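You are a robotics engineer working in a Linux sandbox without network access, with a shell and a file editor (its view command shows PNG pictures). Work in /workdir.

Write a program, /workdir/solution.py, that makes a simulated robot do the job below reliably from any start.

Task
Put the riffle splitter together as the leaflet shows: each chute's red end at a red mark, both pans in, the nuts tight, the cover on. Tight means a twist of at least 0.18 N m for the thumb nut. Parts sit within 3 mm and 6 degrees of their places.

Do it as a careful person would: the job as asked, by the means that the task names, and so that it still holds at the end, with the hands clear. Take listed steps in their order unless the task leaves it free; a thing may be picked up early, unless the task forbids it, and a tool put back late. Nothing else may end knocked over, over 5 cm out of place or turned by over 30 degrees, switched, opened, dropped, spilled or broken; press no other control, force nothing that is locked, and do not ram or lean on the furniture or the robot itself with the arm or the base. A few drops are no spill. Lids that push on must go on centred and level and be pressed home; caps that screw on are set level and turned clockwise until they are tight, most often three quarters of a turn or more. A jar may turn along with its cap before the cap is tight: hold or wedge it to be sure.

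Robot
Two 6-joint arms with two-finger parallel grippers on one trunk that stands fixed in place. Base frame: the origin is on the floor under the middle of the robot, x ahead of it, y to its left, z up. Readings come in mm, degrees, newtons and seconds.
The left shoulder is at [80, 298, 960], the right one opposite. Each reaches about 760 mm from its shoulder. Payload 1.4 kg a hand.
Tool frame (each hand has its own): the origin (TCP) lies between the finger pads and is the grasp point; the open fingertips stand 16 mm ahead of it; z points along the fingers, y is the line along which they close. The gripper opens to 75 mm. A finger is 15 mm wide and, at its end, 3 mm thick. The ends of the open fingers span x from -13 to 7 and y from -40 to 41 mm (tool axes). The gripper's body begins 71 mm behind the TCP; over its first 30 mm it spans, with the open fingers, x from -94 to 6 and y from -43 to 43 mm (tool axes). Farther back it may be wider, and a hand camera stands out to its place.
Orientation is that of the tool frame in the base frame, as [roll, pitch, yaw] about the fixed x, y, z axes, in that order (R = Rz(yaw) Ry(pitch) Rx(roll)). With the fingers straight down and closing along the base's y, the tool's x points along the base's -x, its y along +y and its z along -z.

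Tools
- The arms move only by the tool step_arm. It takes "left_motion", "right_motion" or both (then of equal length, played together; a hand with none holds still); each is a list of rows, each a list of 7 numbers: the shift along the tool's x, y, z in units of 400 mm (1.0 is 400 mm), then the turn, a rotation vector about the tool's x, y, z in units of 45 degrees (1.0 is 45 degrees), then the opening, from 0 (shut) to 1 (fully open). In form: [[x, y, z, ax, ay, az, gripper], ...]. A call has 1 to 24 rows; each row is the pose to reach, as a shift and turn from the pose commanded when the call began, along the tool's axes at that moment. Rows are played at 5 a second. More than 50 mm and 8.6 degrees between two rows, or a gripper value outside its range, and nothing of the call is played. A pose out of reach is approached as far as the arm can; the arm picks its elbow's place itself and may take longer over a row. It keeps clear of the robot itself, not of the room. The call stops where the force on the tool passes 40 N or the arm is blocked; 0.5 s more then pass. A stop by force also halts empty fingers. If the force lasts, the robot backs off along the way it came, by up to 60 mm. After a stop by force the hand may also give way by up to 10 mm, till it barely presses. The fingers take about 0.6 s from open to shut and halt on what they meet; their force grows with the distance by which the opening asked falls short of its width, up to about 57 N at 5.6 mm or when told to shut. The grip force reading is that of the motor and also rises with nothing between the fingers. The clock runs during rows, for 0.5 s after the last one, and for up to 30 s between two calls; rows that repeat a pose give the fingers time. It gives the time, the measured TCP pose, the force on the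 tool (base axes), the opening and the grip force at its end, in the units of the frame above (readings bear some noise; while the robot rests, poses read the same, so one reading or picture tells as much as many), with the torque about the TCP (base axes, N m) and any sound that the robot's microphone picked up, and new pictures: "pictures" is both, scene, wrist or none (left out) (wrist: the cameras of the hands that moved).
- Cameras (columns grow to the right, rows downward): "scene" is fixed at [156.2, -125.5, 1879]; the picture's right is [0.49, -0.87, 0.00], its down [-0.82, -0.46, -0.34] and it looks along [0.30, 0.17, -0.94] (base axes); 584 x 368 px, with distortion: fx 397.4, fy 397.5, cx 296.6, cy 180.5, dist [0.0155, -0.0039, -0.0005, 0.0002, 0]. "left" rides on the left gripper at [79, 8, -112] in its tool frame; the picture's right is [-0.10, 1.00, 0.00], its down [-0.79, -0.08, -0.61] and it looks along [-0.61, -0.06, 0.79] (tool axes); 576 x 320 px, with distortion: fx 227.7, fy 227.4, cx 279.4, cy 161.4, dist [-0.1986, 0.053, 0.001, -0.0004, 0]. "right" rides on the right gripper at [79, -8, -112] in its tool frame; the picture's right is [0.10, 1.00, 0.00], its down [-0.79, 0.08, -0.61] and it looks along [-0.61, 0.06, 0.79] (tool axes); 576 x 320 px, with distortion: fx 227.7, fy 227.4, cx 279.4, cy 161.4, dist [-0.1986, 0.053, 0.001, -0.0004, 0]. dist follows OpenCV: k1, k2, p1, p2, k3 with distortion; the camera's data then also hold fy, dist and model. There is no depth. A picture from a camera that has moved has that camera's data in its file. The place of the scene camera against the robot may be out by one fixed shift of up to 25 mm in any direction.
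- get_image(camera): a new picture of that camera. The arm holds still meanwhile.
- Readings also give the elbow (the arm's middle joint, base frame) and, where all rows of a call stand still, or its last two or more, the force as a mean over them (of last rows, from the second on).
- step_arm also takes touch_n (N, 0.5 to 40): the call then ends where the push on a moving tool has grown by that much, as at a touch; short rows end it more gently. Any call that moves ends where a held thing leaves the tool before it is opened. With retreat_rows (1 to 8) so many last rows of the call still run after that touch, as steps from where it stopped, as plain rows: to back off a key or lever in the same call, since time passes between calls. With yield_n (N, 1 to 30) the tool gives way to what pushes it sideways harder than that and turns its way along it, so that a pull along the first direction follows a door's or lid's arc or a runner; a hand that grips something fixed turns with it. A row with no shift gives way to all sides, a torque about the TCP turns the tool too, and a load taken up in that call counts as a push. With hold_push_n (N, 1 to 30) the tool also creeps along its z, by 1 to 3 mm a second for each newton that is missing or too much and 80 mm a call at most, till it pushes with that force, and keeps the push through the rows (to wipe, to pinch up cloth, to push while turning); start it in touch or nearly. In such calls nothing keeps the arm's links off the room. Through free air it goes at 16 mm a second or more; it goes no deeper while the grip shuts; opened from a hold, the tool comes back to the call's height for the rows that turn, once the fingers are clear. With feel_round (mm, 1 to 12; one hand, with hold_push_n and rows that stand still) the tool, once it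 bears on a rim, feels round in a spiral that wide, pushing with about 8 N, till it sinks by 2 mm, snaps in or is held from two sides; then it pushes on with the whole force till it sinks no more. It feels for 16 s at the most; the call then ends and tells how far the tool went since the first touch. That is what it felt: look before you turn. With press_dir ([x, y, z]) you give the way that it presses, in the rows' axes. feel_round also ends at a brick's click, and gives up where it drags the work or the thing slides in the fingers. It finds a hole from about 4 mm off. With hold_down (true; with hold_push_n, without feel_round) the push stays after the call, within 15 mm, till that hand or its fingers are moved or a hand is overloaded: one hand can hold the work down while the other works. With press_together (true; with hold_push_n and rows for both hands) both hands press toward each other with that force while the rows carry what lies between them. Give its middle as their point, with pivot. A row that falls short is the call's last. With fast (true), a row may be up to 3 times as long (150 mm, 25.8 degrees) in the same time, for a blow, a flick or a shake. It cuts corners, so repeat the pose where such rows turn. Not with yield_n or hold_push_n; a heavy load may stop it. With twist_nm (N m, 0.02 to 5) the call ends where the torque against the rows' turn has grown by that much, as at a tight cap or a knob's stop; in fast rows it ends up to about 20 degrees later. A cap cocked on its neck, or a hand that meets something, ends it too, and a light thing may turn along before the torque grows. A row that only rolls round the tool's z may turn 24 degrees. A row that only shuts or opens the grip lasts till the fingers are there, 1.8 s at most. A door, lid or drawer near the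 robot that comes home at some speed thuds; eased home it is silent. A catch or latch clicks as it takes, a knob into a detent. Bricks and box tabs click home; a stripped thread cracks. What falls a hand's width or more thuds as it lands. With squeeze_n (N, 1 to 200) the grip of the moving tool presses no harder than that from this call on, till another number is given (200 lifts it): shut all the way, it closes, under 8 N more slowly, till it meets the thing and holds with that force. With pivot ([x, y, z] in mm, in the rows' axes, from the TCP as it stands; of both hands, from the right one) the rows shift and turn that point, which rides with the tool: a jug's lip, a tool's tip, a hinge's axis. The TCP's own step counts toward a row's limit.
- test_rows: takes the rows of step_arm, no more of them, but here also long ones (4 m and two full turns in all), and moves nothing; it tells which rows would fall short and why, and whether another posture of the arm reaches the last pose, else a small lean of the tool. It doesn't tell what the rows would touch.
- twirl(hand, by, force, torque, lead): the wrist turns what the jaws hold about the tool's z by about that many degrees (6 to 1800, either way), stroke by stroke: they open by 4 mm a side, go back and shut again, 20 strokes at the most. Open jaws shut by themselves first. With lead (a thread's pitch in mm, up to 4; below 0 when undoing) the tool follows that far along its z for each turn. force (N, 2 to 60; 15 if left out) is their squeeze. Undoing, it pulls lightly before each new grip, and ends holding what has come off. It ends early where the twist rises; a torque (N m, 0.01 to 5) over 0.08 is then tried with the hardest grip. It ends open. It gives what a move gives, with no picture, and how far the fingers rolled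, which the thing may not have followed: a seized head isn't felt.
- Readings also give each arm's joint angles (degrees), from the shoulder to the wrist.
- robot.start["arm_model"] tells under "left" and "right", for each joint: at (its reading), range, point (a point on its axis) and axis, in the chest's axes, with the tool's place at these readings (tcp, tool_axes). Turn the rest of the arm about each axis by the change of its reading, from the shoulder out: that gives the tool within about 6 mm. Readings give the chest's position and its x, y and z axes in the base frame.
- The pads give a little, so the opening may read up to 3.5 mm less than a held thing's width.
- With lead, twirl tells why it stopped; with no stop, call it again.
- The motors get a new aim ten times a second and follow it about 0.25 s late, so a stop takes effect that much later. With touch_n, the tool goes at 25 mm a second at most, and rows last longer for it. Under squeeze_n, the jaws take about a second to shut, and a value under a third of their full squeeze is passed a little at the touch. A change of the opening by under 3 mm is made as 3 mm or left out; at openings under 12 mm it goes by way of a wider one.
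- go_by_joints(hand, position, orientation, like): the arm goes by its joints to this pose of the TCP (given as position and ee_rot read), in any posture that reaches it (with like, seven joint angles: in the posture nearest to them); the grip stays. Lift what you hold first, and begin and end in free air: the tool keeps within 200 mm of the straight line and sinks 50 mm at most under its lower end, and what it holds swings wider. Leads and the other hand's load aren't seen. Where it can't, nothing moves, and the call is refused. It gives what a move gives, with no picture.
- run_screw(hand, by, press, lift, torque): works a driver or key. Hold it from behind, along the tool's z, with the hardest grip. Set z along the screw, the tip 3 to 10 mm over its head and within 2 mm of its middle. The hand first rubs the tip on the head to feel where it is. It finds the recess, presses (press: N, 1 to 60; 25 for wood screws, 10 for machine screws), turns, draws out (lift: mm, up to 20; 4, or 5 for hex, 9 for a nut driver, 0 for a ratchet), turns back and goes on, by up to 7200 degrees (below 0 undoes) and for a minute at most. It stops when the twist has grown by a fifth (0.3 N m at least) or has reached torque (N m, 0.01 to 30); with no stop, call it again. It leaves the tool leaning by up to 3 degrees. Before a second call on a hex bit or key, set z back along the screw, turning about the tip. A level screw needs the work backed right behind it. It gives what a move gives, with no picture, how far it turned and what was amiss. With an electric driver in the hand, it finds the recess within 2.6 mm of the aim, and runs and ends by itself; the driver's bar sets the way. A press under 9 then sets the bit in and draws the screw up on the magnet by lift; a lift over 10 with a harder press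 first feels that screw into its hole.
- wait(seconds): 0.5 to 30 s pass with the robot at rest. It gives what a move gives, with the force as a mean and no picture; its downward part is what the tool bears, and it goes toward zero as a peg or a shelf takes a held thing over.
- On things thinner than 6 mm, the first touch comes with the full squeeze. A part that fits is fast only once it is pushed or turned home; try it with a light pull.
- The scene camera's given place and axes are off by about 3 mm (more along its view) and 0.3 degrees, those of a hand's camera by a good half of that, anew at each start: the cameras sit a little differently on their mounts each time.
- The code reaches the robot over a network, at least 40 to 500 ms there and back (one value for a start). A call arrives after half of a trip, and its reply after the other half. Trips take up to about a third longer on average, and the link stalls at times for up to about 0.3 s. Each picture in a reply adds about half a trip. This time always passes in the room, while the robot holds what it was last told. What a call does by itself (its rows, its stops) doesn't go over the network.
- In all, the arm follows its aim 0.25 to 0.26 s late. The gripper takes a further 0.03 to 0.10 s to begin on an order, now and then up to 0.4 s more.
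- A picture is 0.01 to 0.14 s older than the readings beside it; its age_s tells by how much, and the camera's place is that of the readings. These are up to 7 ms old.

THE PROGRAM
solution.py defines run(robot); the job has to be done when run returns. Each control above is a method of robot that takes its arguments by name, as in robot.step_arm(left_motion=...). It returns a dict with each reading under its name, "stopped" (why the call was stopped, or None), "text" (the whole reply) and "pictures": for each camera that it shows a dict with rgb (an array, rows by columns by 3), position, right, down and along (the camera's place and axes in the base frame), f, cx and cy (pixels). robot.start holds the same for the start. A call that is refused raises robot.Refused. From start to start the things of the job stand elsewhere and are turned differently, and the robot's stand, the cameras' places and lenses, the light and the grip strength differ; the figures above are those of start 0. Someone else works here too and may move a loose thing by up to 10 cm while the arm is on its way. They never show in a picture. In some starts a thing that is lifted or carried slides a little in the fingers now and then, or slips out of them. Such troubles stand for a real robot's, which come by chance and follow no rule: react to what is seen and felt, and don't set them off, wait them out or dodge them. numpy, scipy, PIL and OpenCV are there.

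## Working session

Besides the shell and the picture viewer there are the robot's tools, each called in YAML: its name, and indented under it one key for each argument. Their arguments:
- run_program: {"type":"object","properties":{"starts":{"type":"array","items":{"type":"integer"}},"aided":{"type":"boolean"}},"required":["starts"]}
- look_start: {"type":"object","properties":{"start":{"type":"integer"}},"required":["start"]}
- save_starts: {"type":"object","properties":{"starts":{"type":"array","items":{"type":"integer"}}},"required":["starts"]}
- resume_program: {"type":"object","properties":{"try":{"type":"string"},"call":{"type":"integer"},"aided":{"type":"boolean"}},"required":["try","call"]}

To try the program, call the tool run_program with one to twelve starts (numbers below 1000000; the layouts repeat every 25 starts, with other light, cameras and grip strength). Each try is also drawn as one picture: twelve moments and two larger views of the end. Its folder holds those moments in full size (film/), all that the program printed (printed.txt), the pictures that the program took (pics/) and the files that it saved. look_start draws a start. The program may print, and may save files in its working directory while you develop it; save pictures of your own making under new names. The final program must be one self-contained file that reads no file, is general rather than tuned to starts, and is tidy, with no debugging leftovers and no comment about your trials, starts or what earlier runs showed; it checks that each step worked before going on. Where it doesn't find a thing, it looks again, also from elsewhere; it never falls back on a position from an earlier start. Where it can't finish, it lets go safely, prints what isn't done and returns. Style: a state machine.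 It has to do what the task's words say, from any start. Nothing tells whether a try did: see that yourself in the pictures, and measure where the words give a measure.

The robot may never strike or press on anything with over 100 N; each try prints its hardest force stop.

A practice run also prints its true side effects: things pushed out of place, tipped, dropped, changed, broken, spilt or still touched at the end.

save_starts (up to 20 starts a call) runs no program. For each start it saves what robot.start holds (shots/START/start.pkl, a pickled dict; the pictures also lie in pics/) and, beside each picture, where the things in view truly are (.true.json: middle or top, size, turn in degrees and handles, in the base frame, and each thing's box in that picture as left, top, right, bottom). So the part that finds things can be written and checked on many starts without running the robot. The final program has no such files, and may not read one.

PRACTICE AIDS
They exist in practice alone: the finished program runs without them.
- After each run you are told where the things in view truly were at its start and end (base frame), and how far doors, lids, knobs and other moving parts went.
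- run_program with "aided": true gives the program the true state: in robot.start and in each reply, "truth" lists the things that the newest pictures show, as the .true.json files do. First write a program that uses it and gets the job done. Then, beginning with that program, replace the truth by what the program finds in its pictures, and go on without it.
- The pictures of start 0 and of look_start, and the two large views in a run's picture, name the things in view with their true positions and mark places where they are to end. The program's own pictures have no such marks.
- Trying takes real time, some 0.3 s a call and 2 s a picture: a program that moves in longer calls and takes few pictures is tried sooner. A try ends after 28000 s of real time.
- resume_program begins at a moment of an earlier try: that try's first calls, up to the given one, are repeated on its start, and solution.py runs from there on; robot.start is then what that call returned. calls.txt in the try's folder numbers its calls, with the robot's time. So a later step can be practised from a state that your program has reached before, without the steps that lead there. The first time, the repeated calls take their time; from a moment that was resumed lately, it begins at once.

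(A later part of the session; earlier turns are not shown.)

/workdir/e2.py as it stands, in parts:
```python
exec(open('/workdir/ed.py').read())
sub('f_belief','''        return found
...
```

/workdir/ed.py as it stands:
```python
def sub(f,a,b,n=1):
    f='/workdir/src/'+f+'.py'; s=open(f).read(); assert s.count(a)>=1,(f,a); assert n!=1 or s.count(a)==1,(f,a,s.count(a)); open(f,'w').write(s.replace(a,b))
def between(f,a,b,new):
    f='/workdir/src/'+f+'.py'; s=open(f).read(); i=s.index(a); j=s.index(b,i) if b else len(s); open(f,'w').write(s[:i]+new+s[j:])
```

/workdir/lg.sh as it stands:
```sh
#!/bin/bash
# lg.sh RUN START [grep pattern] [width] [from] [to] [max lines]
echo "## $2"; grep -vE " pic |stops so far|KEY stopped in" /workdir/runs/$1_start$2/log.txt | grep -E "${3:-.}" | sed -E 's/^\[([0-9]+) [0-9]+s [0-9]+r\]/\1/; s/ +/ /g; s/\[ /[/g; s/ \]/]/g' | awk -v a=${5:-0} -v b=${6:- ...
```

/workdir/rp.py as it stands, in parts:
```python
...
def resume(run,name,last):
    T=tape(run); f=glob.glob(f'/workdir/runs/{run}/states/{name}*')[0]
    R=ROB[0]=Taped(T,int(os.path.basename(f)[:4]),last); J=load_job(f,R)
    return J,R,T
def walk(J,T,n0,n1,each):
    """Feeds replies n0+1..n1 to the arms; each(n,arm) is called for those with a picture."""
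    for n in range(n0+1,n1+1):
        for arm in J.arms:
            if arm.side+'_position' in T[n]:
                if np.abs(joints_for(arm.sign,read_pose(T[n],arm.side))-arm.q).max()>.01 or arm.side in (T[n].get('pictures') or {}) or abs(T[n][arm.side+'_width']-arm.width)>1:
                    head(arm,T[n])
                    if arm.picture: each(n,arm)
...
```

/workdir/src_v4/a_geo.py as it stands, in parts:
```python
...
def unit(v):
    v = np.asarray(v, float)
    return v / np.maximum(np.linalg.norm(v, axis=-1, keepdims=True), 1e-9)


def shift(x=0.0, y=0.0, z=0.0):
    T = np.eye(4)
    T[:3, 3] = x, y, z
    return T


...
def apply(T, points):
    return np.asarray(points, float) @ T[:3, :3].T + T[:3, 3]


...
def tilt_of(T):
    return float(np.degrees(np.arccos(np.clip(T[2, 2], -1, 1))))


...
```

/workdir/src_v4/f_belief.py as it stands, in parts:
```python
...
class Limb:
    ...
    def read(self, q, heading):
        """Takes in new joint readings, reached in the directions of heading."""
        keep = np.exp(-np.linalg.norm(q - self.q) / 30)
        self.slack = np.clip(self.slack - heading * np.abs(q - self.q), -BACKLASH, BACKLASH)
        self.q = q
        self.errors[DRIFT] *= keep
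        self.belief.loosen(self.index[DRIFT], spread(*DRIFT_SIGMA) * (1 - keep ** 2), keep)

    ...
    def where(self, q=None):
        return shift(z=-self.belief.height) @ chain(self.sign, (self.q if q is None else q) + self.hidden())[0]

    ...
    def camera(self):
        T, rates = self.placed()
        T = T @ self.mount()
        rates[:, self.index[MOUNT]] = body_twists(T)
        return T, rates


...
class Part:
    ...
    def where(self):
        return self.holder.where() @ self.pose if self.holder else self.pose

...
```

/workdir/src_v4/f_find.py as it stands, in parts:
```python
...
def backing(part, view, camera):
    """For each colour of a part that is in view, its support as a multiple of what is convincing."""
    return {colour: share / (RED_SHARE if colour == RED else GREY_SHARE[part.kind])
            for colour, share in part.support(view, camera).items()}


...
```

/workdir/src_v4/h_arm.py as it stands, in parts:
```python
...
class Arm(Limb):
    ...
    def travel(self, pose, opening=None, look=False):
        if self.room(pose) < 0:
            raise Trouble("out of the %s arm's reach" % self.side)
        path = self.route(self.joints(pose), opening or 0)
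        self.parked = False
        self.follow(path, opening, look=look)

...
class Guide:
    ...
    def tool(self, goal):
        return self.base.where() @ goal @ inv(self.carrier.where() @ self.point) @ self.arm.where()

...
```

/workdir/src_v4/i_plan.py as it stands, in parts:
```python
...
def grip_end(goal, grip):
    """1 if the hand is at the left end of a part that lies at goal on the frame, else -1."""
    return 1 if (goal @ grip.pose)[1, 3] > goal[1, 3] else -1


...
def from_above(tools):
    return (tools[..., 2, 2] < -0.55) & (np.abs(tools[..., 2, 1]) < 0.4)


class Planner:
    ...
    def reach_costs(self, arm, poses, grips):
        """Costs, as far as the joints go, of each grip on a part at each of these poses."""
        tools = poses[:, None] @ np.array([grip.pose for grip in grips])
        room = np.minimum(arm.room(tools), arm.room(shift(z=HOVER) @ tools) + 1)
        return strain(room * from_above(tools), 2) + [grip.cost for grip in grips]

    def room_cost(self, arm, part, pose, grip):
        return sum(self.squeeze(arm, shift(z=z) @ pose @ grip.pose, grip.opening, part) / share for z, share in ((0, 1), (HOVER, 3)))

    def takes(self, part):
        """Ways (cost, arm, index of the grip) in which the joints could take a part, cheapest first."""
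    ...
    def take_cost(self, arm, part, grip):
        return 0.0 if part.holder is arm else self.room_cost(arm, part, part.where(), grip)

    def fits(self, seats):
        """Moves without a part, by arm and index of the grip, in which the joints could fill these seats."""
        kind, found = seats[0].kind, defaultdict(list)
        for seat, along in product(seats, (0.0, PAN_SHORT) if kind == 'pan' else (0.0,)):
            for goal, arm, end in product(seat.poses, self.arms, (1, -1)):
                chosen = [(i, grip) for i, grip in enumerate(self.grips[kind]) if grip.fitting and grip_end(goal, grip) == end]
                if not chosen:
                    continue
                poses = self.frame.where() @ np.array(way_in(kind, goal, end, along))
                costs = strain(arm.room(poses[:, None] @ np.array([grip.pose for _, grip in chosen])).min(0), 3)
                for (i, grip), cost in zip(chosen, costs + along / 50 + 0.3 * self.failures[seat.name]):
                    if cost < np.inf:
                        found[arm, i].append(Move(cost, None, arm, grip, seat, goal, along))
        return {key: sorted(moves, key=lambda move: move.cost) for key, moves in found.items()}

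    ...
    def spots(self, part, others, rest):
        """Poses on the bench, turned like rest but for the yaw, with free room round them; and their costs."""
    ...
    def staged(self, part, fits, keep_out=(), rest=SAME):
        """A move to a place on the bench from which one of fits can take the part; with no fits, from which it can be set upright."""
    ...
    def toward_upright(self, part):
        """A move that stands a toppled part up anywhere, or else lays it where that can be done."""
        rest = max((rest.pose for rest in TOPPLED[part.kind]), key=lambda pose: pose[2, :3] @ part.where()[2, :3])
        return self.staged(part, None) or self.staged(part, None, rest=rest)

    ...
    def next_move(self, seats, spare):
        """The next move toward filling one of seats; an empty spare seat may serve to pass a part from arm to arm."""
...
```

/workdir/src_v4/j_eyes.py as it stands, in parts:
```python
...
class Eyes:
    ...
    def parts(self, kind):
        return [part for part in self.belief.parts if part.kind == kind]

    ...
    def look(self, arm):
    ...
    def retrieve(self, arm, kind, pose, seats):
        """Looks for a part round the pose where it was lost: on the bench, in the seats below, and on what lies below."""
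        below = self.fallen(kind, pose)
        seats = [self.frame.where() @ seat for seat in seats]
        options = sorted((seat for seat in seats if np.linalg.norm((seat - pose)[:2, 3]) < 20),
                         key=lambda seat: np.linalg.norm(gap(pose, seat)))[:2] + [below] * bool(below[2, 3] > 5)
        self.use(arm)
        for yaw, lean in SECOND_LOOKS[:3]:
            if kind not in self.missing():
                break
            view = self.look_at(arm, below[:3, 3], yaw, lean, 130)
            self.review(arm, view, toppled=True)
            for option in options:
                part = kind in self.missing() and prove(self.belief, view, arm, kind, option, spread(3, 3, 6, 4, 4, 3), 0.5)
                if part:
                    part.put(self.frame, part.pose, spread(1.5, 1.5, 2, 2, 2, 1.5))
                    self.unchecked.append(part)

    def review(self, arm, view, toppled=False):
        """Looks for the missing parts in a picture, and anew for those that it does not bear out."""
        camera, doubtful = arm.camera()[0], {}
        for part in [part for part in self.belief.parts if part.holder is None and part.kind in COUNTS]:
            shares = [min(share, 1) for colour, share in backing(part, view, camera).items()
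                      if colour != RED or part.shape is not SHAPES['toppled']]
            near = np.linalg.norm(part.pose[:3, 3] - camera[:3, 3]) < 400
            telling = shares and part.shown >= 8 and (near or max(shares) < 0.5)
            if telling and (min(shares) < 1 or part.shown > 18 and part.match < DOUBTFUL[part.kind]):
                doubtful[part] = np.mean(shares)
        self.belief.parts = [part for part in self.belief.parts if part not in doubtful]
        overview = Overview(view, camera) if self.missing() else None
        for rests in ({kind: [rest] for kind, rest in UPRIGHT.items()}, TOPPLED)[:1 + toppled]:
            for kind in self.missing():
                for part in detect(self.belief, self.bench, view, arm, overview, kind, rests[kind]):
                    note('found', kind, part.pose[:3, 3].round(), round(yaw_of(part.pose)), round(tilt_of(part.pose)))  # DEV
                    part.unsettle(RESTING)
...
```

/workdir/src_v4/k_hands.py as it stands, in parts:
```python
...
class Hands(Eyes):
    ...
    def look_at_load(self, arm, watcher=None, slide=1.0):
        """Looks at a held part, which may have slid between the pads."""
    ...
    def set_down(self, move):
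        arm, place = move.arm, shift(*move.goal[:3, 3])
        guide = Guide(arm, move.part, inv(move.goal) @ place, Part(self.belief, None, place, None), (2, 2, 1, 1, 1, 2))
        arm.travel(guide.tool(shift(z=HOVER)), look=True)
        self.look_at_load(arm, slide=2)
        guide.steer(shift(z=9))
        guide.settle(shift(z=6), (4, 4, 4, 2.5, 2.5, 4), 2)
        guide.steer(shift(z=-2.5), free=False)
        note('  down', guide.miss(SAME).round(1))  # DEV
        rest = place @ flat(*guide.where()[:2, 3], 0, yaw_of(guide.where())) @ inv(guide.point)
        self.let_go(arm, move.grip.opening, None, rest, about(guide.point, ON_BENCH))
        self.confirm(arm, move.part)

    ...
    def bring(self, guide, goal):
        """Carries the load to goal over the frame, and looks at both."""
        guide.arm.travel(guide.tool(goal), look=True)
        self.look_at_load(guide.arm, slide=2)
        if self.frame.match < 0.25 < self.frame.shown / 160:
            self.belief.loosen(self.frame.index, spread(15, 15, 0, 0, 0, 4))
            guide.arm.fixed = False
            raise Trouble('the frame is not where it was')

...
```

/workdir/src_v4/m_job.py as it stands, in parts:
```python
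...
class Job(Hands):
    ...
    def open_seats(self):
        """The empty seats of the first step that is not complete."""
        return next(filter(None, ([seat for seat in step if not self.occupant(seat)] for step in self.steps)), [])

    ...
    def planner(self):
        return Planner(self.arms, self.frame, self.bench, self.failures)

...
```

```bash
cd /workdir; ./lg.sh 024 313 "==|MOVE|TROUBLE|found|examined|missing|LOST" 150 298 400 200 | grep -vE "== (TAKE|FIT|CHECK)" | head -30;  ./lg.sh 024 313 "." 150 111 118 30; ./lg.sh 024 313 "." 150 150 158 30; cat multi.py; cat src/d_kin.py
```

```text
## 313
298 == CHOOSE
298 == EXAMINE
302 examined [3.2 -0.5 0. -1.5] 0 [1.94 2.14 2.03]
302 == CHOOSE
302 MOVE chute [374. -1. 0.] right to chute 10 cost 0.3 lean 20 along 0.0
332 == CHOOSE
332 == SEARCH
332 missing []
332 == CHOOSE
332 == SEARCH
332 missing []
332 == CHOOSE
332 == SEARCH
332 missing []
332 == CHOOSE
332 == FINISH
## 313
112 == CHECK
112 seat chute 5 [0. -0. 0.1 0.1 0.5 -0.] 32 0.62 0.4
112 seat chute 5 [0. -0. 0.1 0.1 0.5 -0.] 32 0.62 0.4
112 == CHOOSE
112 MOVE chute [513. 162. -0.] left to chute 7 cost 1.7 lean 55 along 0.0
112 == TAKE
113 doubt chute [512.52 161.99] 73 0.64 0.5
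113 GONE
113 TROUBLE the chute is not where it was
113 == RECOVER
114 == SEARCH
115 try chute [457. -251. 26.] 23 0.0 0.4 [0.91] 90
115 try chute [457. -232. 26.] 25 0.0 0.41 [0.65] 90
115 try chute [632. -172. 26.] 19 0.47 0.46 [0.99] 90
115 try chute [632. -172. 26.] 21 0.38 0.46 [0.95] 90
115 try chute [447. -230. 26.] 22 0.05 0.5 [0.77] 90
115 try chute [621. -161. 26.] 17 0.41 0.5 [0.78] 90
115 try chute [621. -161. 26.] 19 0.32 0.5 [0.73] 90
115 try chute [450. -246. 26.] 17 0.0 0.51 [1.06] 90
115 try chute [458. -264. 26.] 20 0.1 0.51 [1.12] 90
116 lagged [0.2 -0.1 -1.5 -0.2 -0.1 -0.2] 0.2
117 try chute [516. 162. 0.] 39 0.62 0.4 [2.56 2.05] 0
117 found chute [515. 162. -0.] 8 0
117 try chute [440. -245. 26.] 16 0.0 0.55 [0.79] 90
118 try chute [373. 237. 0.] 36 0.72 0.4 [1.63 2.01] 0
118 found chute [376. 235. 0.] -177 0
118 missing []
118 == CHOOSE
118 == EXAMINE
## 313
150 == CHOOSE
150 MOVE chute [373. 101. -0.] right to chute 7 cost 1.0 lean 30 along 0.0
150 == TAKE
153 try chute [372. 96. 0.] 65 0.57 0.4 [2.73 0.] 0
153 try chute [375. 94. 0.] 55 0.38 0.46 [2.68 0.78] 0
153 doubt chute [372.08 100.03] 65 0.6 0.5
153 GONE
153 doubt chute [474.19 221.61] 41 0.88 0.69
153 doubt chute [375.57 235.19] 23 0.91 0.5
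153 GONE
153 TROUBLE the chute is not where it was
153 == RECOVER
153 == SEARCH
156 try chute [632. -172. 26.] 19 0.47 0.4 [1.05] 90
156 try chute [632. -172. 26.] 21 0.38 0.4 [1.02] 90
156 try chute [622. -159. 26.] 18 0.44 0.43 [0.93] 90
156 try chute [622. -159. 26.] 20 0.35 0.43 [0.91] 90
156 try chute [450. -246. 26.] 18 0.06 0.53 [0.75] 90
157 lagged [0.2 0.5 -1.7 0. -0.1 -0.1] 0.2
157 try chute [674. 454. 26.] 29 0.0 0.59 [1.19] 90
157 try chute [674. 454. 26.] 36 0.0 0.59 [0.68] 90
158 try chute [371. 102. 0.] 27 0.74 0.4 [2.85 2.26] 0
158 found chute [373. 101. -0.] 100 0
158 try chute [414. 117. 26.] 29 0.34 0.53 [1.02] 90
158 try chute [444. -250. 26.] 15 0.0 0.53 [0.89] 90
158 try chute [444. -250. 26.] 19 0.05 0.53 [0.85] 90
import sys,cv2,glob,numpy as np
# multi.py "018_start6:12,13 018_start12:14" cols scale [crop]
o=[]
for spec in sys.argv[1].split():
    r,idx=spec.split(':')
    for i in eval('['+idx+']'):
        im=cv2.imread(f'/workdir/runs/{r}/obs/{i:03d}.jpg')
        if len(sys.argv)>4: x0,x1,y0,y1=eval(sys.argv[4]); im=im[y0:y1,x0:x1].copy(); cv2.putText(im,f'{i}',(5,25),0,.8,(0,255,255),2)
        sc=float(sys.argv[3]); o.append(cv2.resize(im,None,fx=sc,fy=sc,interpolation=cv2.INTER_AREA if sc<1 else cv2.INTER_CUBIC))
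cols=int(sys.argv[2])
while len(o)%cols: o.append(np.zeros_like(o[0]))
cv2.imwrite('/workdir/tmp/a.png',np.vstack([np.hstack(o[i:i+cols]) for i in range(0,len(o),cols)]))
# ---------------------------------------------------------------- kinematics

LIMITS = np.array([[-148, 173], [-88, 118], [27, 175], [-88, 88], [2, 178], [-118, 118]], float)
UPPER_ARM, FOREARM, FOREARM_RISE, WRIST_DROP = 264.0, 245.0, 60.0, 74.0
WRIST_TO_TCP = np.array([44.0, 0, 166.3])
DOWN = np.diag([-1.0, 1, -1, 1])      # fingers down, camera toward the robot


def chain(sign, q):
    """Tool pose in the base frame, and each joint's axis and a point on it; sign is 1 left and -1 right."""
    angles = np.radians([-sign * q[0], q[1], q[2] - 90, q[3] - 90, sign * (q[4] - 90), sign * q[5]])
    links = ((60, 300 * sign, 960), (20, 0, 0), (0, 0, UPPER_ARM), (FOREARM, 0, FOREARM_RISE), (0, 0, -WRIST_DROP), (0, 0, 0))
    T, axes, points = np.eye(4), np.zeros((6, 3)), np.zeros((6, 3))
    for j, (axis, way) in enumerate(zip((2, 1, 1, 1, 0, 2), (-sign, 1, 1, 1, sign, sign))):
        T[:3, 3] += T[:3, :3] @ links[j]
        axes[j], points[j] = way * T[:3, axis], T[:3, 3]
        u, v, c, s = (axis + 1) % 3, (axis + 2) % 3, np.cos(angles[j]), np.sin(angles[j])
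        T[:3, u], T[:3, v] = c * T[:3, u] + s * T[:3, v], c * T[:3, v] - s * T[:3, u]
    return T @ DOWN @ shift(*WRIST_TO_TCP), axes, points


def joints_for(sign, T):
    """Joint angles for a tool pose in the base frame, or for a stack of them; NaN beyond the arm's length."""
    x, y, z = np.moveaxis(T[..., :3, 3] - T[..., :3, :3] @ WRIST_TO_TCP - [60, 300 * sign, 960], -1, 0)
    heading = np.arctan2(y, x)
    c, s, R = np.cos(heading)[..., None], np.sin(heading)[..., None], (T @ DOWN)[..., :3, :3]
    ahead, left = c * R[..., 0, :] + s * R[..., 1, :], c * R[..., 1, :] - s * R[..., 0, :]
    pitch, roll = np.arctan2(ahead[..., 2], R[..., 2, 2]), np.arctan2(left[..., 0], left[..., 1])
    side = np.arcsin(np.clip(-left[..., 2], -1, 1))
    out, up = np.hypot(x, y) - 20 + WRIST_DROP * np.sin(pitch), z + WRIST_DROP * np.cos(pitch)
    fore = np.hypot(FOREARM, FOREARM_RISE)
    cosine = (out ** 2 + up ** 2 - UPPER_ARM ** 2 - fore ** 2) / (2 * UPPER_ARM * fore)
    bend = np.arccos(np.where(np.abs(cosine) > 1, np.nan, cosine))
    shoulder = np.arctan2(out, up) - np.arctan2(fore * np.sin(bend), UPPER_ARM + fore * cosine)
    elbow = bend + np.arctan2(FOREARM_RISE, FOREARM)
    return np.degrees(np.stack([-sign * heading, shoulder, elbow, pitch + np.pi - shoulder - elbow,
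                                np.pi / 2 + sign * side, sign * roll], -1))


def joint_room(q):
    """Degrees left to the nearest joint limit; those to a straight elbow count a third."""
    return np.nan_to_num(np.minimum((q - LIMITS[:, 0]) / (1, 1, 3, 1, 1, 1), LIMITS[:, 1] - q).min(-1), nan=-99)


def twists(axes, points):
    """Columns (shift of the origin, turn) per degree about each axis."""
    return np.vstack([np.cross(points, axes).T * np.radians(1), axes.T])


def body_twists(T):
    """Twists of the shifts along, and turns about, a pose's own axes."""
    return np.hstack([np.vstack([T[:3, :3], np.zeros((3, 3))]), twists(T[:3, :3].T, np.tile(T[:3, 3], (3, 1)))])
```

```bash
cd /workdir; grep -E "^\[(113|153|62|332) .* pic" runs/024_start313/log.txt | cut -c1-200; cat src/e_view.py; ls runs/024_start313/states | tail -5
```

```text
[62 209s 373r] pic 43 confirm fr:142/0.92 ch:46/0.78 pa:11/1.00 ch:22/0.95 ch:25/0.60 ch:45/0.78 ch:24/0.71 ch:35/1.00 ch:15/0.87 pa:53/1.00 ch:6/0.33 ch:42/0.86
[113 350s 654r] pic 60 confirm fr:76/0.63 ch:73/0.64 pa:5/1.00 ch:28/1.00 pa:32/0.78 ch:55/1.00
[153 487s 898r] pic 81 confirm fr:77/0.66 ch:65/0.60 ch:4/0.75 ch:17/0.24 pa:54/0.87 ch:41/0.88 ch:40/0.65 ch:23/0.91 ch:6/0.83
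[332 1029s 1688r] pic 150 do_check fr:159/0.71 co:42/0.98 nu:16/0.94 nu:15/0.87 pa:21/1.00 ch:23/0.91 ch:28/0.79 ch:23/1.00 ch:25/1.00 pa:42/0.98 ch:26/0.54 ch:26/0.58 ch:26/1.00 ch:28/0.96 ch:23/0.91
# ---------------------------------------------------------------- pictures

GAMMA = 2.2
MIXES = np.array([[-1, 0, 1], [1, -1.3, .3], [-.8, -.2, 0], [.1, .45, .45], [.1, .45, .45]], np.float32)
BLUR_BIAS = np.array([.17, .65, -.48, 0, 0])        # pixels by which blur moves each kind of edge outward
BLUENESS = np.array([0, 3, 2, 0, 1, 0])               # order of the materials in hue; 0 where it is not certain
COLOUR = np.array([NOTHING, BLUE, STEEL, STEEL, BENCH, RED])     # black and steel are both grey


class View:
    """A picture with its lens and colours; for a hand camera also which pixels the hand leaves free."""

    def __init__(self, picture, mount=None, width=0.0):
        self.lens = np.array([[picture['f'], 0, picture['cx']], [0, picture.get('fy', picture['f']), picture['cy']],
                              [0, 0, 1]])
        self.dist = np.array(picture.get('dist', np.zeros(5)), float)
        rgb = picture['rgb'].astype(np.float32)
        self.size = rgb.shape[1::-1]
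        if mount is None:
            hand = np.zeros(rgb.shape[:2], np.uint8)
            grey = np.median(rgb[rgb.min(2) > np.percentile(rgb.min(2), 75)], axis=0)
        else:
            fingers = self.covered(mount, finger_corners(width, 1)) | self.covered(mount, finger_corners(width, -1))
            hand = fingers | self.covered(mount, corners_of((-94, 6), (-43, 43), (-58, -100)))
            grey = rgb[cv2.erode(fingers, np.ones((11, 11), np.uint8)) > 0].mean(0)
        self.rgb = rgb = rgb * (grey.mean() / grey)
        self.free = cv2.distanceTransform(1 - hand, cv2.DIST_L2, 3)
        self.light = cv2.GaussianBlur(100 * (rgb / 100) ** GAMMA, (0, 0), 0.5)
        self.materials = self.classify()

    def classify(self):
        """The material that each pixel looks like; paper and walls pass for steel."""
        r, g, b = cv2.split(cv2.GaussianBlur(self.rgb, (0, 0), 0.7))
        total = r + g + b + 15
        warm, red = (r - b) / total, (r - np.maximum(g, b)) / total
        brown = (warm > 0.1) & (red > 0.04) & (self.free > 3)
        bench_warm, bench_total = (np.median(a[brown]) if brown.any() else 0.0 for a in (warm, total))
        bench = (warm > 0.62 * bench_warm) & (red > 0.02) & (r - b > 0.42 * bench_warm * bench_total)
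        tests = [self.free < 2.5, red > 0.2, warm < -0.13, bench, total < 0.7 * bench_total]
        return np.select(tests, [NOTHING, RED, BLUE, BENCH, BLACK], STEEL).astype(np.uint8)

    def covered(self, mount, corners):
        """The pixels behind a convex piece of the hand."""
        seen = apply(inv(mount), np.linspace(corners[:, None], corners[None], 6).reshape(-1, 3))
        pixels = self.project(seen[seen[:, 2] > 0.4 * np.linalg.norm(seen, axis=1)])
        return cv2.fillConvexPoly(np.zeros(self.size[::-1], np.uint8), cv2.convexHull(pixels.round().astype(np.int32)), 1)

    def project(self, points):
        xy = points[:, :2] / np.maximum(points[:, 2:], 1e-3)
        x, y = xy.T
        k1, k2, p1, p2, k3 = self.dist
        r = x * x + y * y
        bent = xy * (1 + r * (k1 + r * (k2 + r * k3)))[:, None]
        bent += np.c_[2 * p1 * x * y + p2 * (r + 2 * x * x), p1 * (r + 2 * y * y) + 2 * p2 * x * y]
        return bent * np.diag(self.lens)[:2] + self.lens[:2, 2]

    def slopes(self, points):
        """Pixels per mm along the camera's axes."""
        return np.stack([(self.project(points + 0.1 * e) - self.project(points)) / 0.1 for e in np.eye(3)], -1)

    def rays(self, pixels):
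        xy = cv2.undistortPointsIter(np.asarray(pixels, float).reshape(-1, 1, 2), self.lens, self.dist, None, None,
                                     (cv2.TERM_CRITERIA_COUNT, 20, 0)).reshape(-1, 2)
        return unit(np.c_[xy, np.ones(len(xy))])

    def sample(self, image, pixels):
        return cv2.remap(image, pixels.astype(np.float32), None, cv2.INTER_LINEAR, borderMode=cv2.BORDER_REPLICATE)

    def material_at(self, pixels):
        return cv2.remap(self.materials, pixels.astype(np.float32), None, cv2.INTER_NEAREST)

    def open_at(self, pixels):
        """Whether pixels lie in the picture and clear of the hand."""
        inside = ((pixels > 2) & (pixels < np.array(self.size) - 3)).all(-1)
        return inside & (self.sample(self.free, np.clip(pixels, -1, 1e4).reshape(len(pixels), -1, 2))
                         .reshape(inside.shape) > 2.5)

    def responses(self, pixels, normals, kinds, reach, masked):
        """Offsets along the normals, and how much the picture looks like an edge of each kind there."""
        steps = np.arange(-reach - 3, reach + 3.1, 0.5)
        grid = pixels[:, None] + (steps + BLUR_BIAS[kinds, None])[..., None] * normals[:, None]
        along = normals[:, None, ::-1] * [1, -1]
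        colours = sum(self.sample(self.light, grid + k * along) for k in (-2, -0.7, 0.7, 2)) / 4
        level = (gaussian_filter1d(colours.mean(-1), 4, axis=1) + 10) * 1.76
        signal = np.einsum('nsc,nc->ns', colours, MIXES[kinds])
        soft = gaussian_filter1d(signal, 0.8, axis=1)
        ridge = np.minimum(gaussian_filter1d(signal, 1.6, axis=1, order=2) * -12,
                           3 * (soft - np.maximum(np.roll(soft, 4, 1), np.roll(soft, -4, 1))))
        step = gaussian_filter1d(signal, 1.4, axis=1, order=1) * -6
        response = np.select([kinds[:, None] == RIDGE, kinds[:, None] == RIM], [ridge, np.maximum(ridge, 0.7 * np.abs(step))], step) / level
        return steps, response * (self.open_at(grid) if masked else 1)

    def find_edges(self, pixels, normals, kinds, sigma, masked):
        """Offset along each normal, and strength, of the edge of that kind which is both strong and near."""
        steps, response = self.responses(pixels, normals, kinds, np.ceil(2.5 * sigma.max()), masked)
        offsets, left, middle, right = steps[6:-6], response[:, 5:-7], response[:, 6:-6], response[:, 7:-5]
        score = np.where((middle >= left) & (middle > right), np.sqrt(middle.clip(0, 0.6)), 0)
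        at = (score * np.exp(-0.5 * (offsets / sigma[:, None]) ** 2)).argmax(1)
        a, b, c, s = (v[np.arange(len(at)), at] for v in (left, middle, right, score))
        return offsets[at] + 0.25 * (a - c) / np.minimum(a - 2 * b + c, -1e-6) * (s > 0), b * (s > 0)
0302_CHOOSE.pkl
0302_TAKE.pkl
0307_FIT.pkl
0332_CHOOSE.pkl
0332_SEARCH.pkl
```

```bash
cd /workdir; python multi.py "024_start313:60,81" 2 0.7
```

```text
(no output)
```

View /workdir/tmp/a.png

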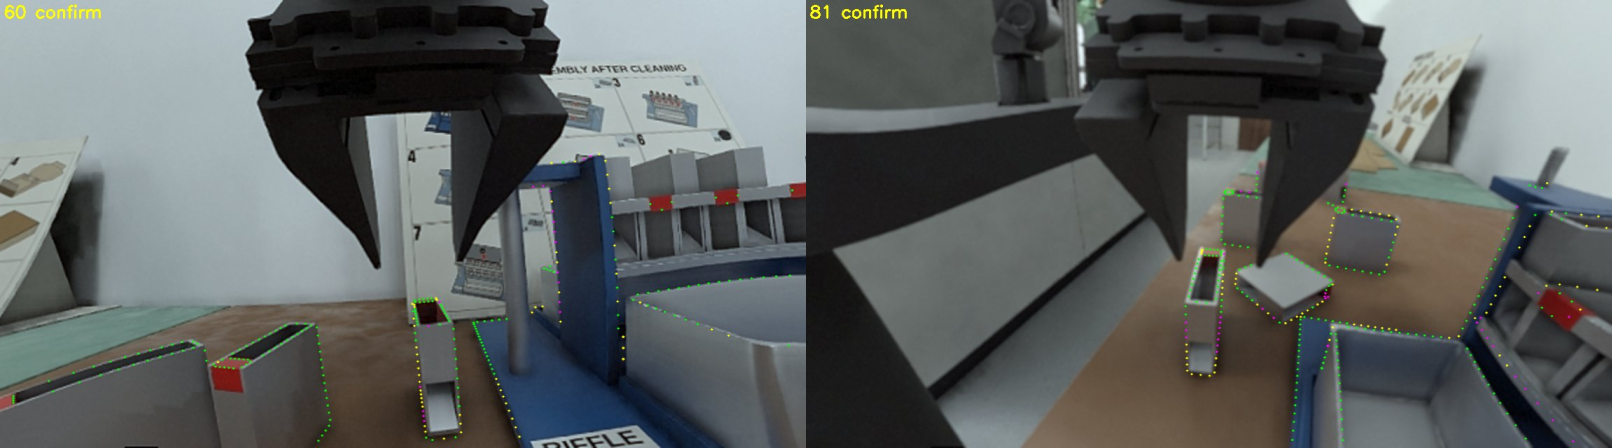

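```bash
cd /workdir; cat > t60.py <<'EOF'
exec(open('/workdir/rp.py').read())
J,R,T=resume('024_start313','0332_CHOOSE',0)
for p in J.parts('chute'):
    if not p.seat: c=p; print(p.where().round(2), p.shape is SHAPES['toppled'])
P=J.planner(); seats=J.open_seats(); print([s.name for s in seats])
grips=GRIPS['chute']
tk=P.takes(c); print([(round(k,1),a.side,i,round(P.take_cost(a,c,grips[i]),1)) for k,a,i in tk])
t=time.time(); m=P.staged(c,None); print('upright',m and (m.cost,m.goal[:3,3]),time.time()-t)
rest = max((rest.pose for rest in TOPPLED['chute']), key=lambda pose: pose[2, :3] @ c.where()[2, :3]); print(rest.round(2))
m=P.staged(c,None,rest=rest); print('relay',m and (m.cost,m.goal[:3,3]),time.time()-t)
print([(i,bool(from_above(g.pose)),bool(from_above(rest@g.pose))) for i,g in enumerate(grips) if from_above(g.pose) and from_above(rest@g.pose)])
print([(i,bool(from_above(g.pose)),bool(from_above(c.where()@g.pose))) for i,g in enumerate(grips) if from_above(c.where()@g.pose)])
EOF
python t60.py
```

```text
[[  0.77  -0.02   0.64 396.6 ]
 [ -0.64   0.02   0.77 146.16]
 [ -0.02  -1.     0.     6.84]
 [  0.     0.     0.     1.  ]] True
['chute 6']
[(np.float64(1.0), 'left', 63, inf), (np.float64(1.0), 'left', 67, np.float64(1.7)), (np.float64(1.0), 'left', 75, np.float64(1.9)), (np.float64(1.4), 'left', 64, np.float64(1.0)), (np.float64(1.4), 'left', 68, np.float64(1.5)), (np.float64(1.6), 'left', 76, np.float64(1.5)), (np.float64(1.8), 'left', 65, np.float64(0.8)), (np.float64(1.8), 'left', 69, np.float64(1.4)), (np.float64(1.8), 'right', 69, np.float64(1.4)), (np.float64(2.0), 'left', 66, np.float64(0.7)), (np.float64(2.0), 'left', 70, np.float64(1.5)), (np.float64(2.0), 'right', 70, np.float64(1.5)), (np.float64(2.8), 'left', 54, inf), (np.float64(4.6), 'left',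 53, inf)]
upright None 0.18512964248657227
[[  0.     0.     1.   -25.05]
 [  0.     1.     0.     0.  ]
 [ -1.     0.     0.    26.  ]
 [  0.     0.     0.     1.  ]]
relay None 5.830320119857788
[(32, True, True), (33, True, True), (34, True, True), (35, True, True), (36, True, True), (37, True, True), (38, True, True), (39, True, True), (40, True, True), (41, True, True), (42, True, True), (43, True, True), (79, True, True), (80, True, True), (81, True, True), (82, True, True), (83, True, True), (84, True, True), (85, True, True), (86, True, True), (137, True, True)]
[(52, True, True), (53, True, True), (54, True, True), (63, False, True), (64, False, True), (65, False, True), (66, False, True), (67, False, True), (68, False, True), (69, False, True), (70, False, True), (71, False, True), (72, False, True), (73, False, True), (74, False, True), (75, False, True), (76, False, True), (77, False, True), (78, True, True), (123, True, True), (124, True, True)]
```

```bash
cd /workdir; cat > e3.py <<'EOF'
exec(open('/workdir/ed.py').read())
sub('i_plan','''        rest = max((rest.pose for rest in TOPPLED[part.kind]), key=lambda pose: pose[2, :3] @ part.where()[2, :3])
''','''        rest = shift(*apply(part.where(), part.shape.middle) * (-1, -1, 0)) @ part.where()
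''')
sub('i_plan','''                if not chosen:
                    continue
''','''                if not chosen or kind == 'hopper' and end != arm.sign:          # the other hand has to watch the hopper's far end
                    continue
''')
sub('k_hands','''        arm.travel(guide.tool(shift(z=HOVER)), look=True)
        self.look_at_load(arm, slide=2)
''','''        self.use(arm)
        arm.travel(guide.tool(shift(z=HOVER)), look=True)
        self.look_at_load(arm, slide=2)
''')
sub('k_hands','''        guide.arm.travel(guide.tool(goal), look=True)
''','''        self.use(guide.arm)
        guide.arm.travel(guide.tool(goal), look=True)
''')
sub('j_eyes','''            shares = [min(share, 1) for colour, share in backing(part, view, camera).items()
                      if colour != RED or part.shape is not SHAPES['toppled']]
            near = np.linalg.norm(part.pose[:3, 3] - camera[:3, 3]) < 400
            telling = shares and part.shown >= 8 and (near or max(shares) < 0.5)
''','''            sight = camera[:3, 3] - apply(part.pose, part.shape.middle)
            red_counts = part.shape is not SHAPES['toppled'] and (unit(sight)[2] > 0.7 or part.match < 0.5)
            shares = [min(share, 1) for colour, share in backing(part, view, camera).items() if colour != RED or red_counts]
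            telling = shares and part.shown >= 8 and (np.linalg.norm(sight) < 390 or max(shares) < 0.5)
''')
EOF
python e3.py; cat > t60.py <<'EOF'
exec(open('/workdir/rp.py').read())
J,R,T=resume('024_start313','0332_CHOOSE',0)
for p in J.parts('chute'):
    if not p.seat: c=p
for k in range(6):
    t=time.time(); m=J.planner().next_move(J.open_seats(),[]); print(m and (round(m.cost,1),m.arm.side,m.seat and m.seat.name,m.goal[:3,3].round(),round(tilt_of(m.goal))),round(time.time()-t,1))
    if not m or m.seat: break
    c.pose=m.goal
    if tilt_of(c.pose)<20: c.shape=SHAPES['chute']
J,R,T=resume('024_start315','0273_CHOOSE',0)
m=J.planner().next_move(J.open_seats(),[]); print(m and (round(m.cost,1),m.arm.side,m.seat and m.seat.name,m.goal[:3,3].round(),grip_end(m.goal,m.grip)))
for run,name,n in (('024_start313','0112_TAKE',113),('024_start313','0150_TAKE',153)):
    J,R,T=resume(run,name,0)
    def each(k,arm):
        v=J.look(arm); cam=arm.camera()[0]
        for p in J.parts('chute'):
            if p.shown>8 and not p.holder: print(k,p.pose[:2,3].round(),p.shown,round(p.match,2),unit(cam[:3,3]-apply(p.pose,p.shape.middle))[2].round(2),backing(p,v,cam))
    walk(J,T,int(name[:4]),n,each)
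EOF
python t60.py; cat t24.py
```

```text
(np.float64(8.7), 'left', None, array([424., 183.,   7.]), 90) 8.3
(np.float64(8.4), 'left', None, array([424., 183.,   7.]), 90) 16.5
(np.float64(8.4), 'left', None, array([424., 183.,   7.]), 90) 15.7
(np.float64(8.4), 'left', None, array([424., 183.,   7.]), 90) 15.7
(np.float64(8.4), 'left', None, array([424., 183.,   7.]), 90) 15.9
(np.float64(8.4), 'left', None, array([424., 183.,   7.]), 90) 14.8
(np.float64(2.7), 'right', 'hopper', array([  0.,   0., 113.]), -1)
[112 0s 87r] pic 1 each fr:76/0.67 ch:73/0.59 pa:5/1.00 ch:28/1.00 pa:32/0.75 ch:55/1.00
113 [513. 162.] 73 0.59 0.38 {2: 2.878652476507704, 5: 0.0}
113 [449. 267.] 28 1.0 0.4 {2: 3.0281135049921177, 5: 1.9047619047619049}
113 [474. 222.] 55 1.0 0.43 {2: 2.737411287597161, 5: 2.186147186147186}
[150 0s 88r] pic 2 each fr:77/0.66 ch:65/0.58 ch:4/0.75 ch:18/0.17 pa:54/0.87 ch:41/0.76 ch:40/0.68 ch:23/0.91 ch:6/0.83
153 [373. 100.] 65 0.58 0.64 {2: 2.7481639421937927, 5: 0.0}
153 [474. 222.] 41 0.76 0.4 {2: 2.89337822671156, 5: 0.37593984962406013}
153 [397. 146.] 40 0.68 0.56 {2: 2.9970362305691647, 5: 1.6806722689075633}
153 [376. 235.] 23 0.91 0.39 {2: 2.873743172250635, 5: 0.0}
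exec(open('/workdir/replay.py').read())
def world(st):
    R=type('R',(),{})(); R.start=pickle.load(open(f'/workdir/shots/{st%25}/start.pkl','rb'))
    E=Eyes(R); B=E.belief; f=[x for x in sorted(glob.glob(f'/workdir/runs/0*_start{st}/state.pkl')) if int(x.split('/')[3][:3])<18]
    if f:
        S=pickle.load(open(f[-1],'rb')); parts=S['parts']; E.bench.pose,E.bench.half=S['bench']; leaf=S['leaflet']; B.height=S['height']
        for a,e in zip(E.arms,S['errors']): a.errors=e; a.errors[DRIFT]=0
    else:
        parts=sorted(truth_parts(st),key=lambda p:p[0]!='frame'); r=ROOM[st]; leaf=room_of(st)[1]
        E.bench.pose,E.bench.half=flat(r['back']-241,r['right']+530,0,0),np.array([241.,530])
    for k,T in parts: B.add(k,T,RESTING)
    E.frame=B.parts[0]; B.walls=[E.bench.walls(),(SHAPES['leaflet'],leaf)]
    for a in E.arms: a.q=a.joints(hold((250,420*a.sign,250),0,0)); a.width=20
    return E
def gname(m):
    T=m.grip.pose; z=T[:3,2]; return 'lean%d'%round(np.degrees(np.arcsin(T[2,0])*-1)) 
def play(st,routes=True):
    E=world(st); out=[]; t0=time.time()
    def go(arm,pose,w):
        if not routes: arm.q=arm.joints(pose); return
        try: arm.route(arm.joints(pose),w)
        except Trouble: out.append('NOROUTE')
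        arm.q=arm.joints(pose)
    STEPS=leaflet_steps(True)
    for step in [s for s in STEPS if s[0].kind in os.environ.get("K","pan chute hopper nut cover")]:
        seats=list(step); n=0
        while seats and any(p.seat is None for p in E.parts(seats[0].kind)):
            n+=1; P=Planner(E.arms,E.frame,E.bench,Counter()); m=P.next_move(seats,STEPS[1] if step is STEPS[0] else [])
            if m is None or n>2*len(step)+4: out.append('FAIL-'+seats[0].name.replace(' ','')); [setattr(p,'seat',1) for p in [q for q in E.parts(seats[0].kind) if q.seat is None][:len(seats)]]; break
            out.append('%s%s%s:%.1f'%(m.part.kind[0] if m.part.kind!='cover' else 'k',m.arm.side[0].upper(),'' if m.seat else '>',m.cost)+('p' if m.along else ''))
            for a in E.arms:
                if a is not m.arm: a.q=a.joints(hold((250,420*a.sign,250),0,0))
            a=m.arm; go(a,shift(z=HOVER)@m.part.where()@m.grip.pose,m.grip.opening)
            m.part.put(a,a.where()@inv(m.grip.pose),RESTING); a.width=m.grip.width; m.part.seat=None
            if m.seat:
                go(a,E.frame.where()@way_in(m.part.kind,m.goal,grip_end(m.goal,m.grip),m.along)[0]@m.grip.pose,0)
                m.part.put(E.frame,E.frame.where()@m.goal,RESTING); m.part.seat=m.seat; seats=[s for s in seats if s is not m.seat]
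            else:
                go(a,shift(z=HOVER)@m.goal@m.grip.pose,0); m.part.put(None,m.goal,RESTING)
            a.q=a.joints(shift(z=HOVER)@m.part.where()@m.grip.pose) if a.room(shift(z=HOVER)@m.part.where()@m.grip.pose)>0 else a.q
    print(st,'%.0fs'%(time.time()-t0),' '.join(out),flush=True)
if __name__=='__main__':
    for st in sys.argv[1:]: play(int(st),False)
```

```bash
cd /workdir; cat > t61.py <<'EOF'
exec(open('/workdir/rp.py').read())
J,R,T=resume('024_start313','0332_CHOOSE',0)
for p in J.parts('chute'):
    if not p.seat: c=p
P=J.planner(); grips=GRIPS['chute']
rest=shift(*apply(c.where(), c.shape.middle) * (-1, -1, 0)) @ c.where()
others=[*P.belief.walls]+[(o.shape,o.where()) for o in P.belief.parts if o is not c]
for name,r in (('up',SAME),('side',rest)):
  poses,costs=P.spots(c,others,r); print(name,len(poses))
  for i,g in enumerate(grips):
    if from_above(g.pose) and from_above(rest@g.pose):
        for arm in J.arms[:1]:
            rc=P.reach_costs(arm,poses,[g])[:,0]; ok=np.argsort(rc)[:min(40,np.isfinite(rc).sum())]
            rm=[P.room_cost(arm,c,poses[n],g) for n in ok]
            print(i,arm.side,'lean',round(np.degrees(np.arcsin(-(r@g.pose)[2,0]))),'tipz',apply(r@g.pose,(0,0,16)).round(),'reach',np.isfinite(rc).sum(),rc.min().round(1),'room',np.round(min(rm,default=np.inf),1),np.isfinite(rm).sum())
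m=P.next_move(J.open_seats(),[]); c.pose=m.goal; P=J.planner()
print([(round(k,1),a.side,i,round(P.take_cost(a,c,grips[i]),1)) for k,a,i in P.takes(c)])
EOF
python t61.py
```

```text
up 3612
52 left lean 38 tipz [ 0.  0. 41.] reach 1049 2.3 room 0.0 39
53 left lean 45 tipz [ 0.  0. 42.] reach 1064 2.5 room 0.0 38
54 left lean 55 tipz [ 0.  0. 43.] reach 1061 2.8 room 0.0 40
78 left lean -48 tipz [ 0. -1. 25.] reach 487 2.0 room inf 0
123 left lean -55 tipz [ 0.  0. 43.] reach 429 2.8 room inf 0
124 left lean -45 tipz [ 0.  0. 42.] reach 498 2.5 room 0.0 40
side 3420
52 left lean -52 tipz [10. 12.  7.] reach 443 2.3 room inf 0
53 left lean -45 tipz [11. 13.  7.] reach 501 2.5 room inf 0
54 left lean -35 tipz [11. 14.  7.] reach 566 2.8 room inf 0
78 left lean 42 tipz [-0. -0.  8.] reach 1038 2.0 room 1.1 39
123 left lean 35 tipz [11. 14.  7.] reach 1029 2.8 room 1.5 38
124 left lean 45 tipz [11. 13.  7.] reach 1046 2.5 room inf 0
[(np.float64(1.0), 'left', 63, np.float64(1.3)), (np.float64(1.0), 'left', 67, np.float64(1.7)), (np.float64(1.0), 'left', 75, np.float64(1.7)), (np.float64(1.4), 'left', 64, np.float64(1.0)), (np.float64(1.4), 'left', 68, np.float64(1.5)), (np.float64(1.4), 'left', 76, np.float64(1.5)), (np.float64(1.8), 'left', 65, np.float64(0.8)), (np.float64(1.8), 'left', 77, np.float64(1.3)), (np.float64(2.0), 'left', 66, np.float64(0.7)), (np.float64(2.0), 'left', 78, np.float64(1.1)), (np.float64(2.3), 'left', 52, np.float64(inf)), (np.float64(2.5), 'left', 53, inf), (np.float64(2.5), 'left', 124, inf), (np.float64(2.5), 'right', 70, np.float64(inf)), (np.float64(2.8), 'left', 54, inf), (np.float64(2.8), 'left', 123, np.float64(1.5)), (np.float64(2.9), 'left', 69, np.float64(3.6))]
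```

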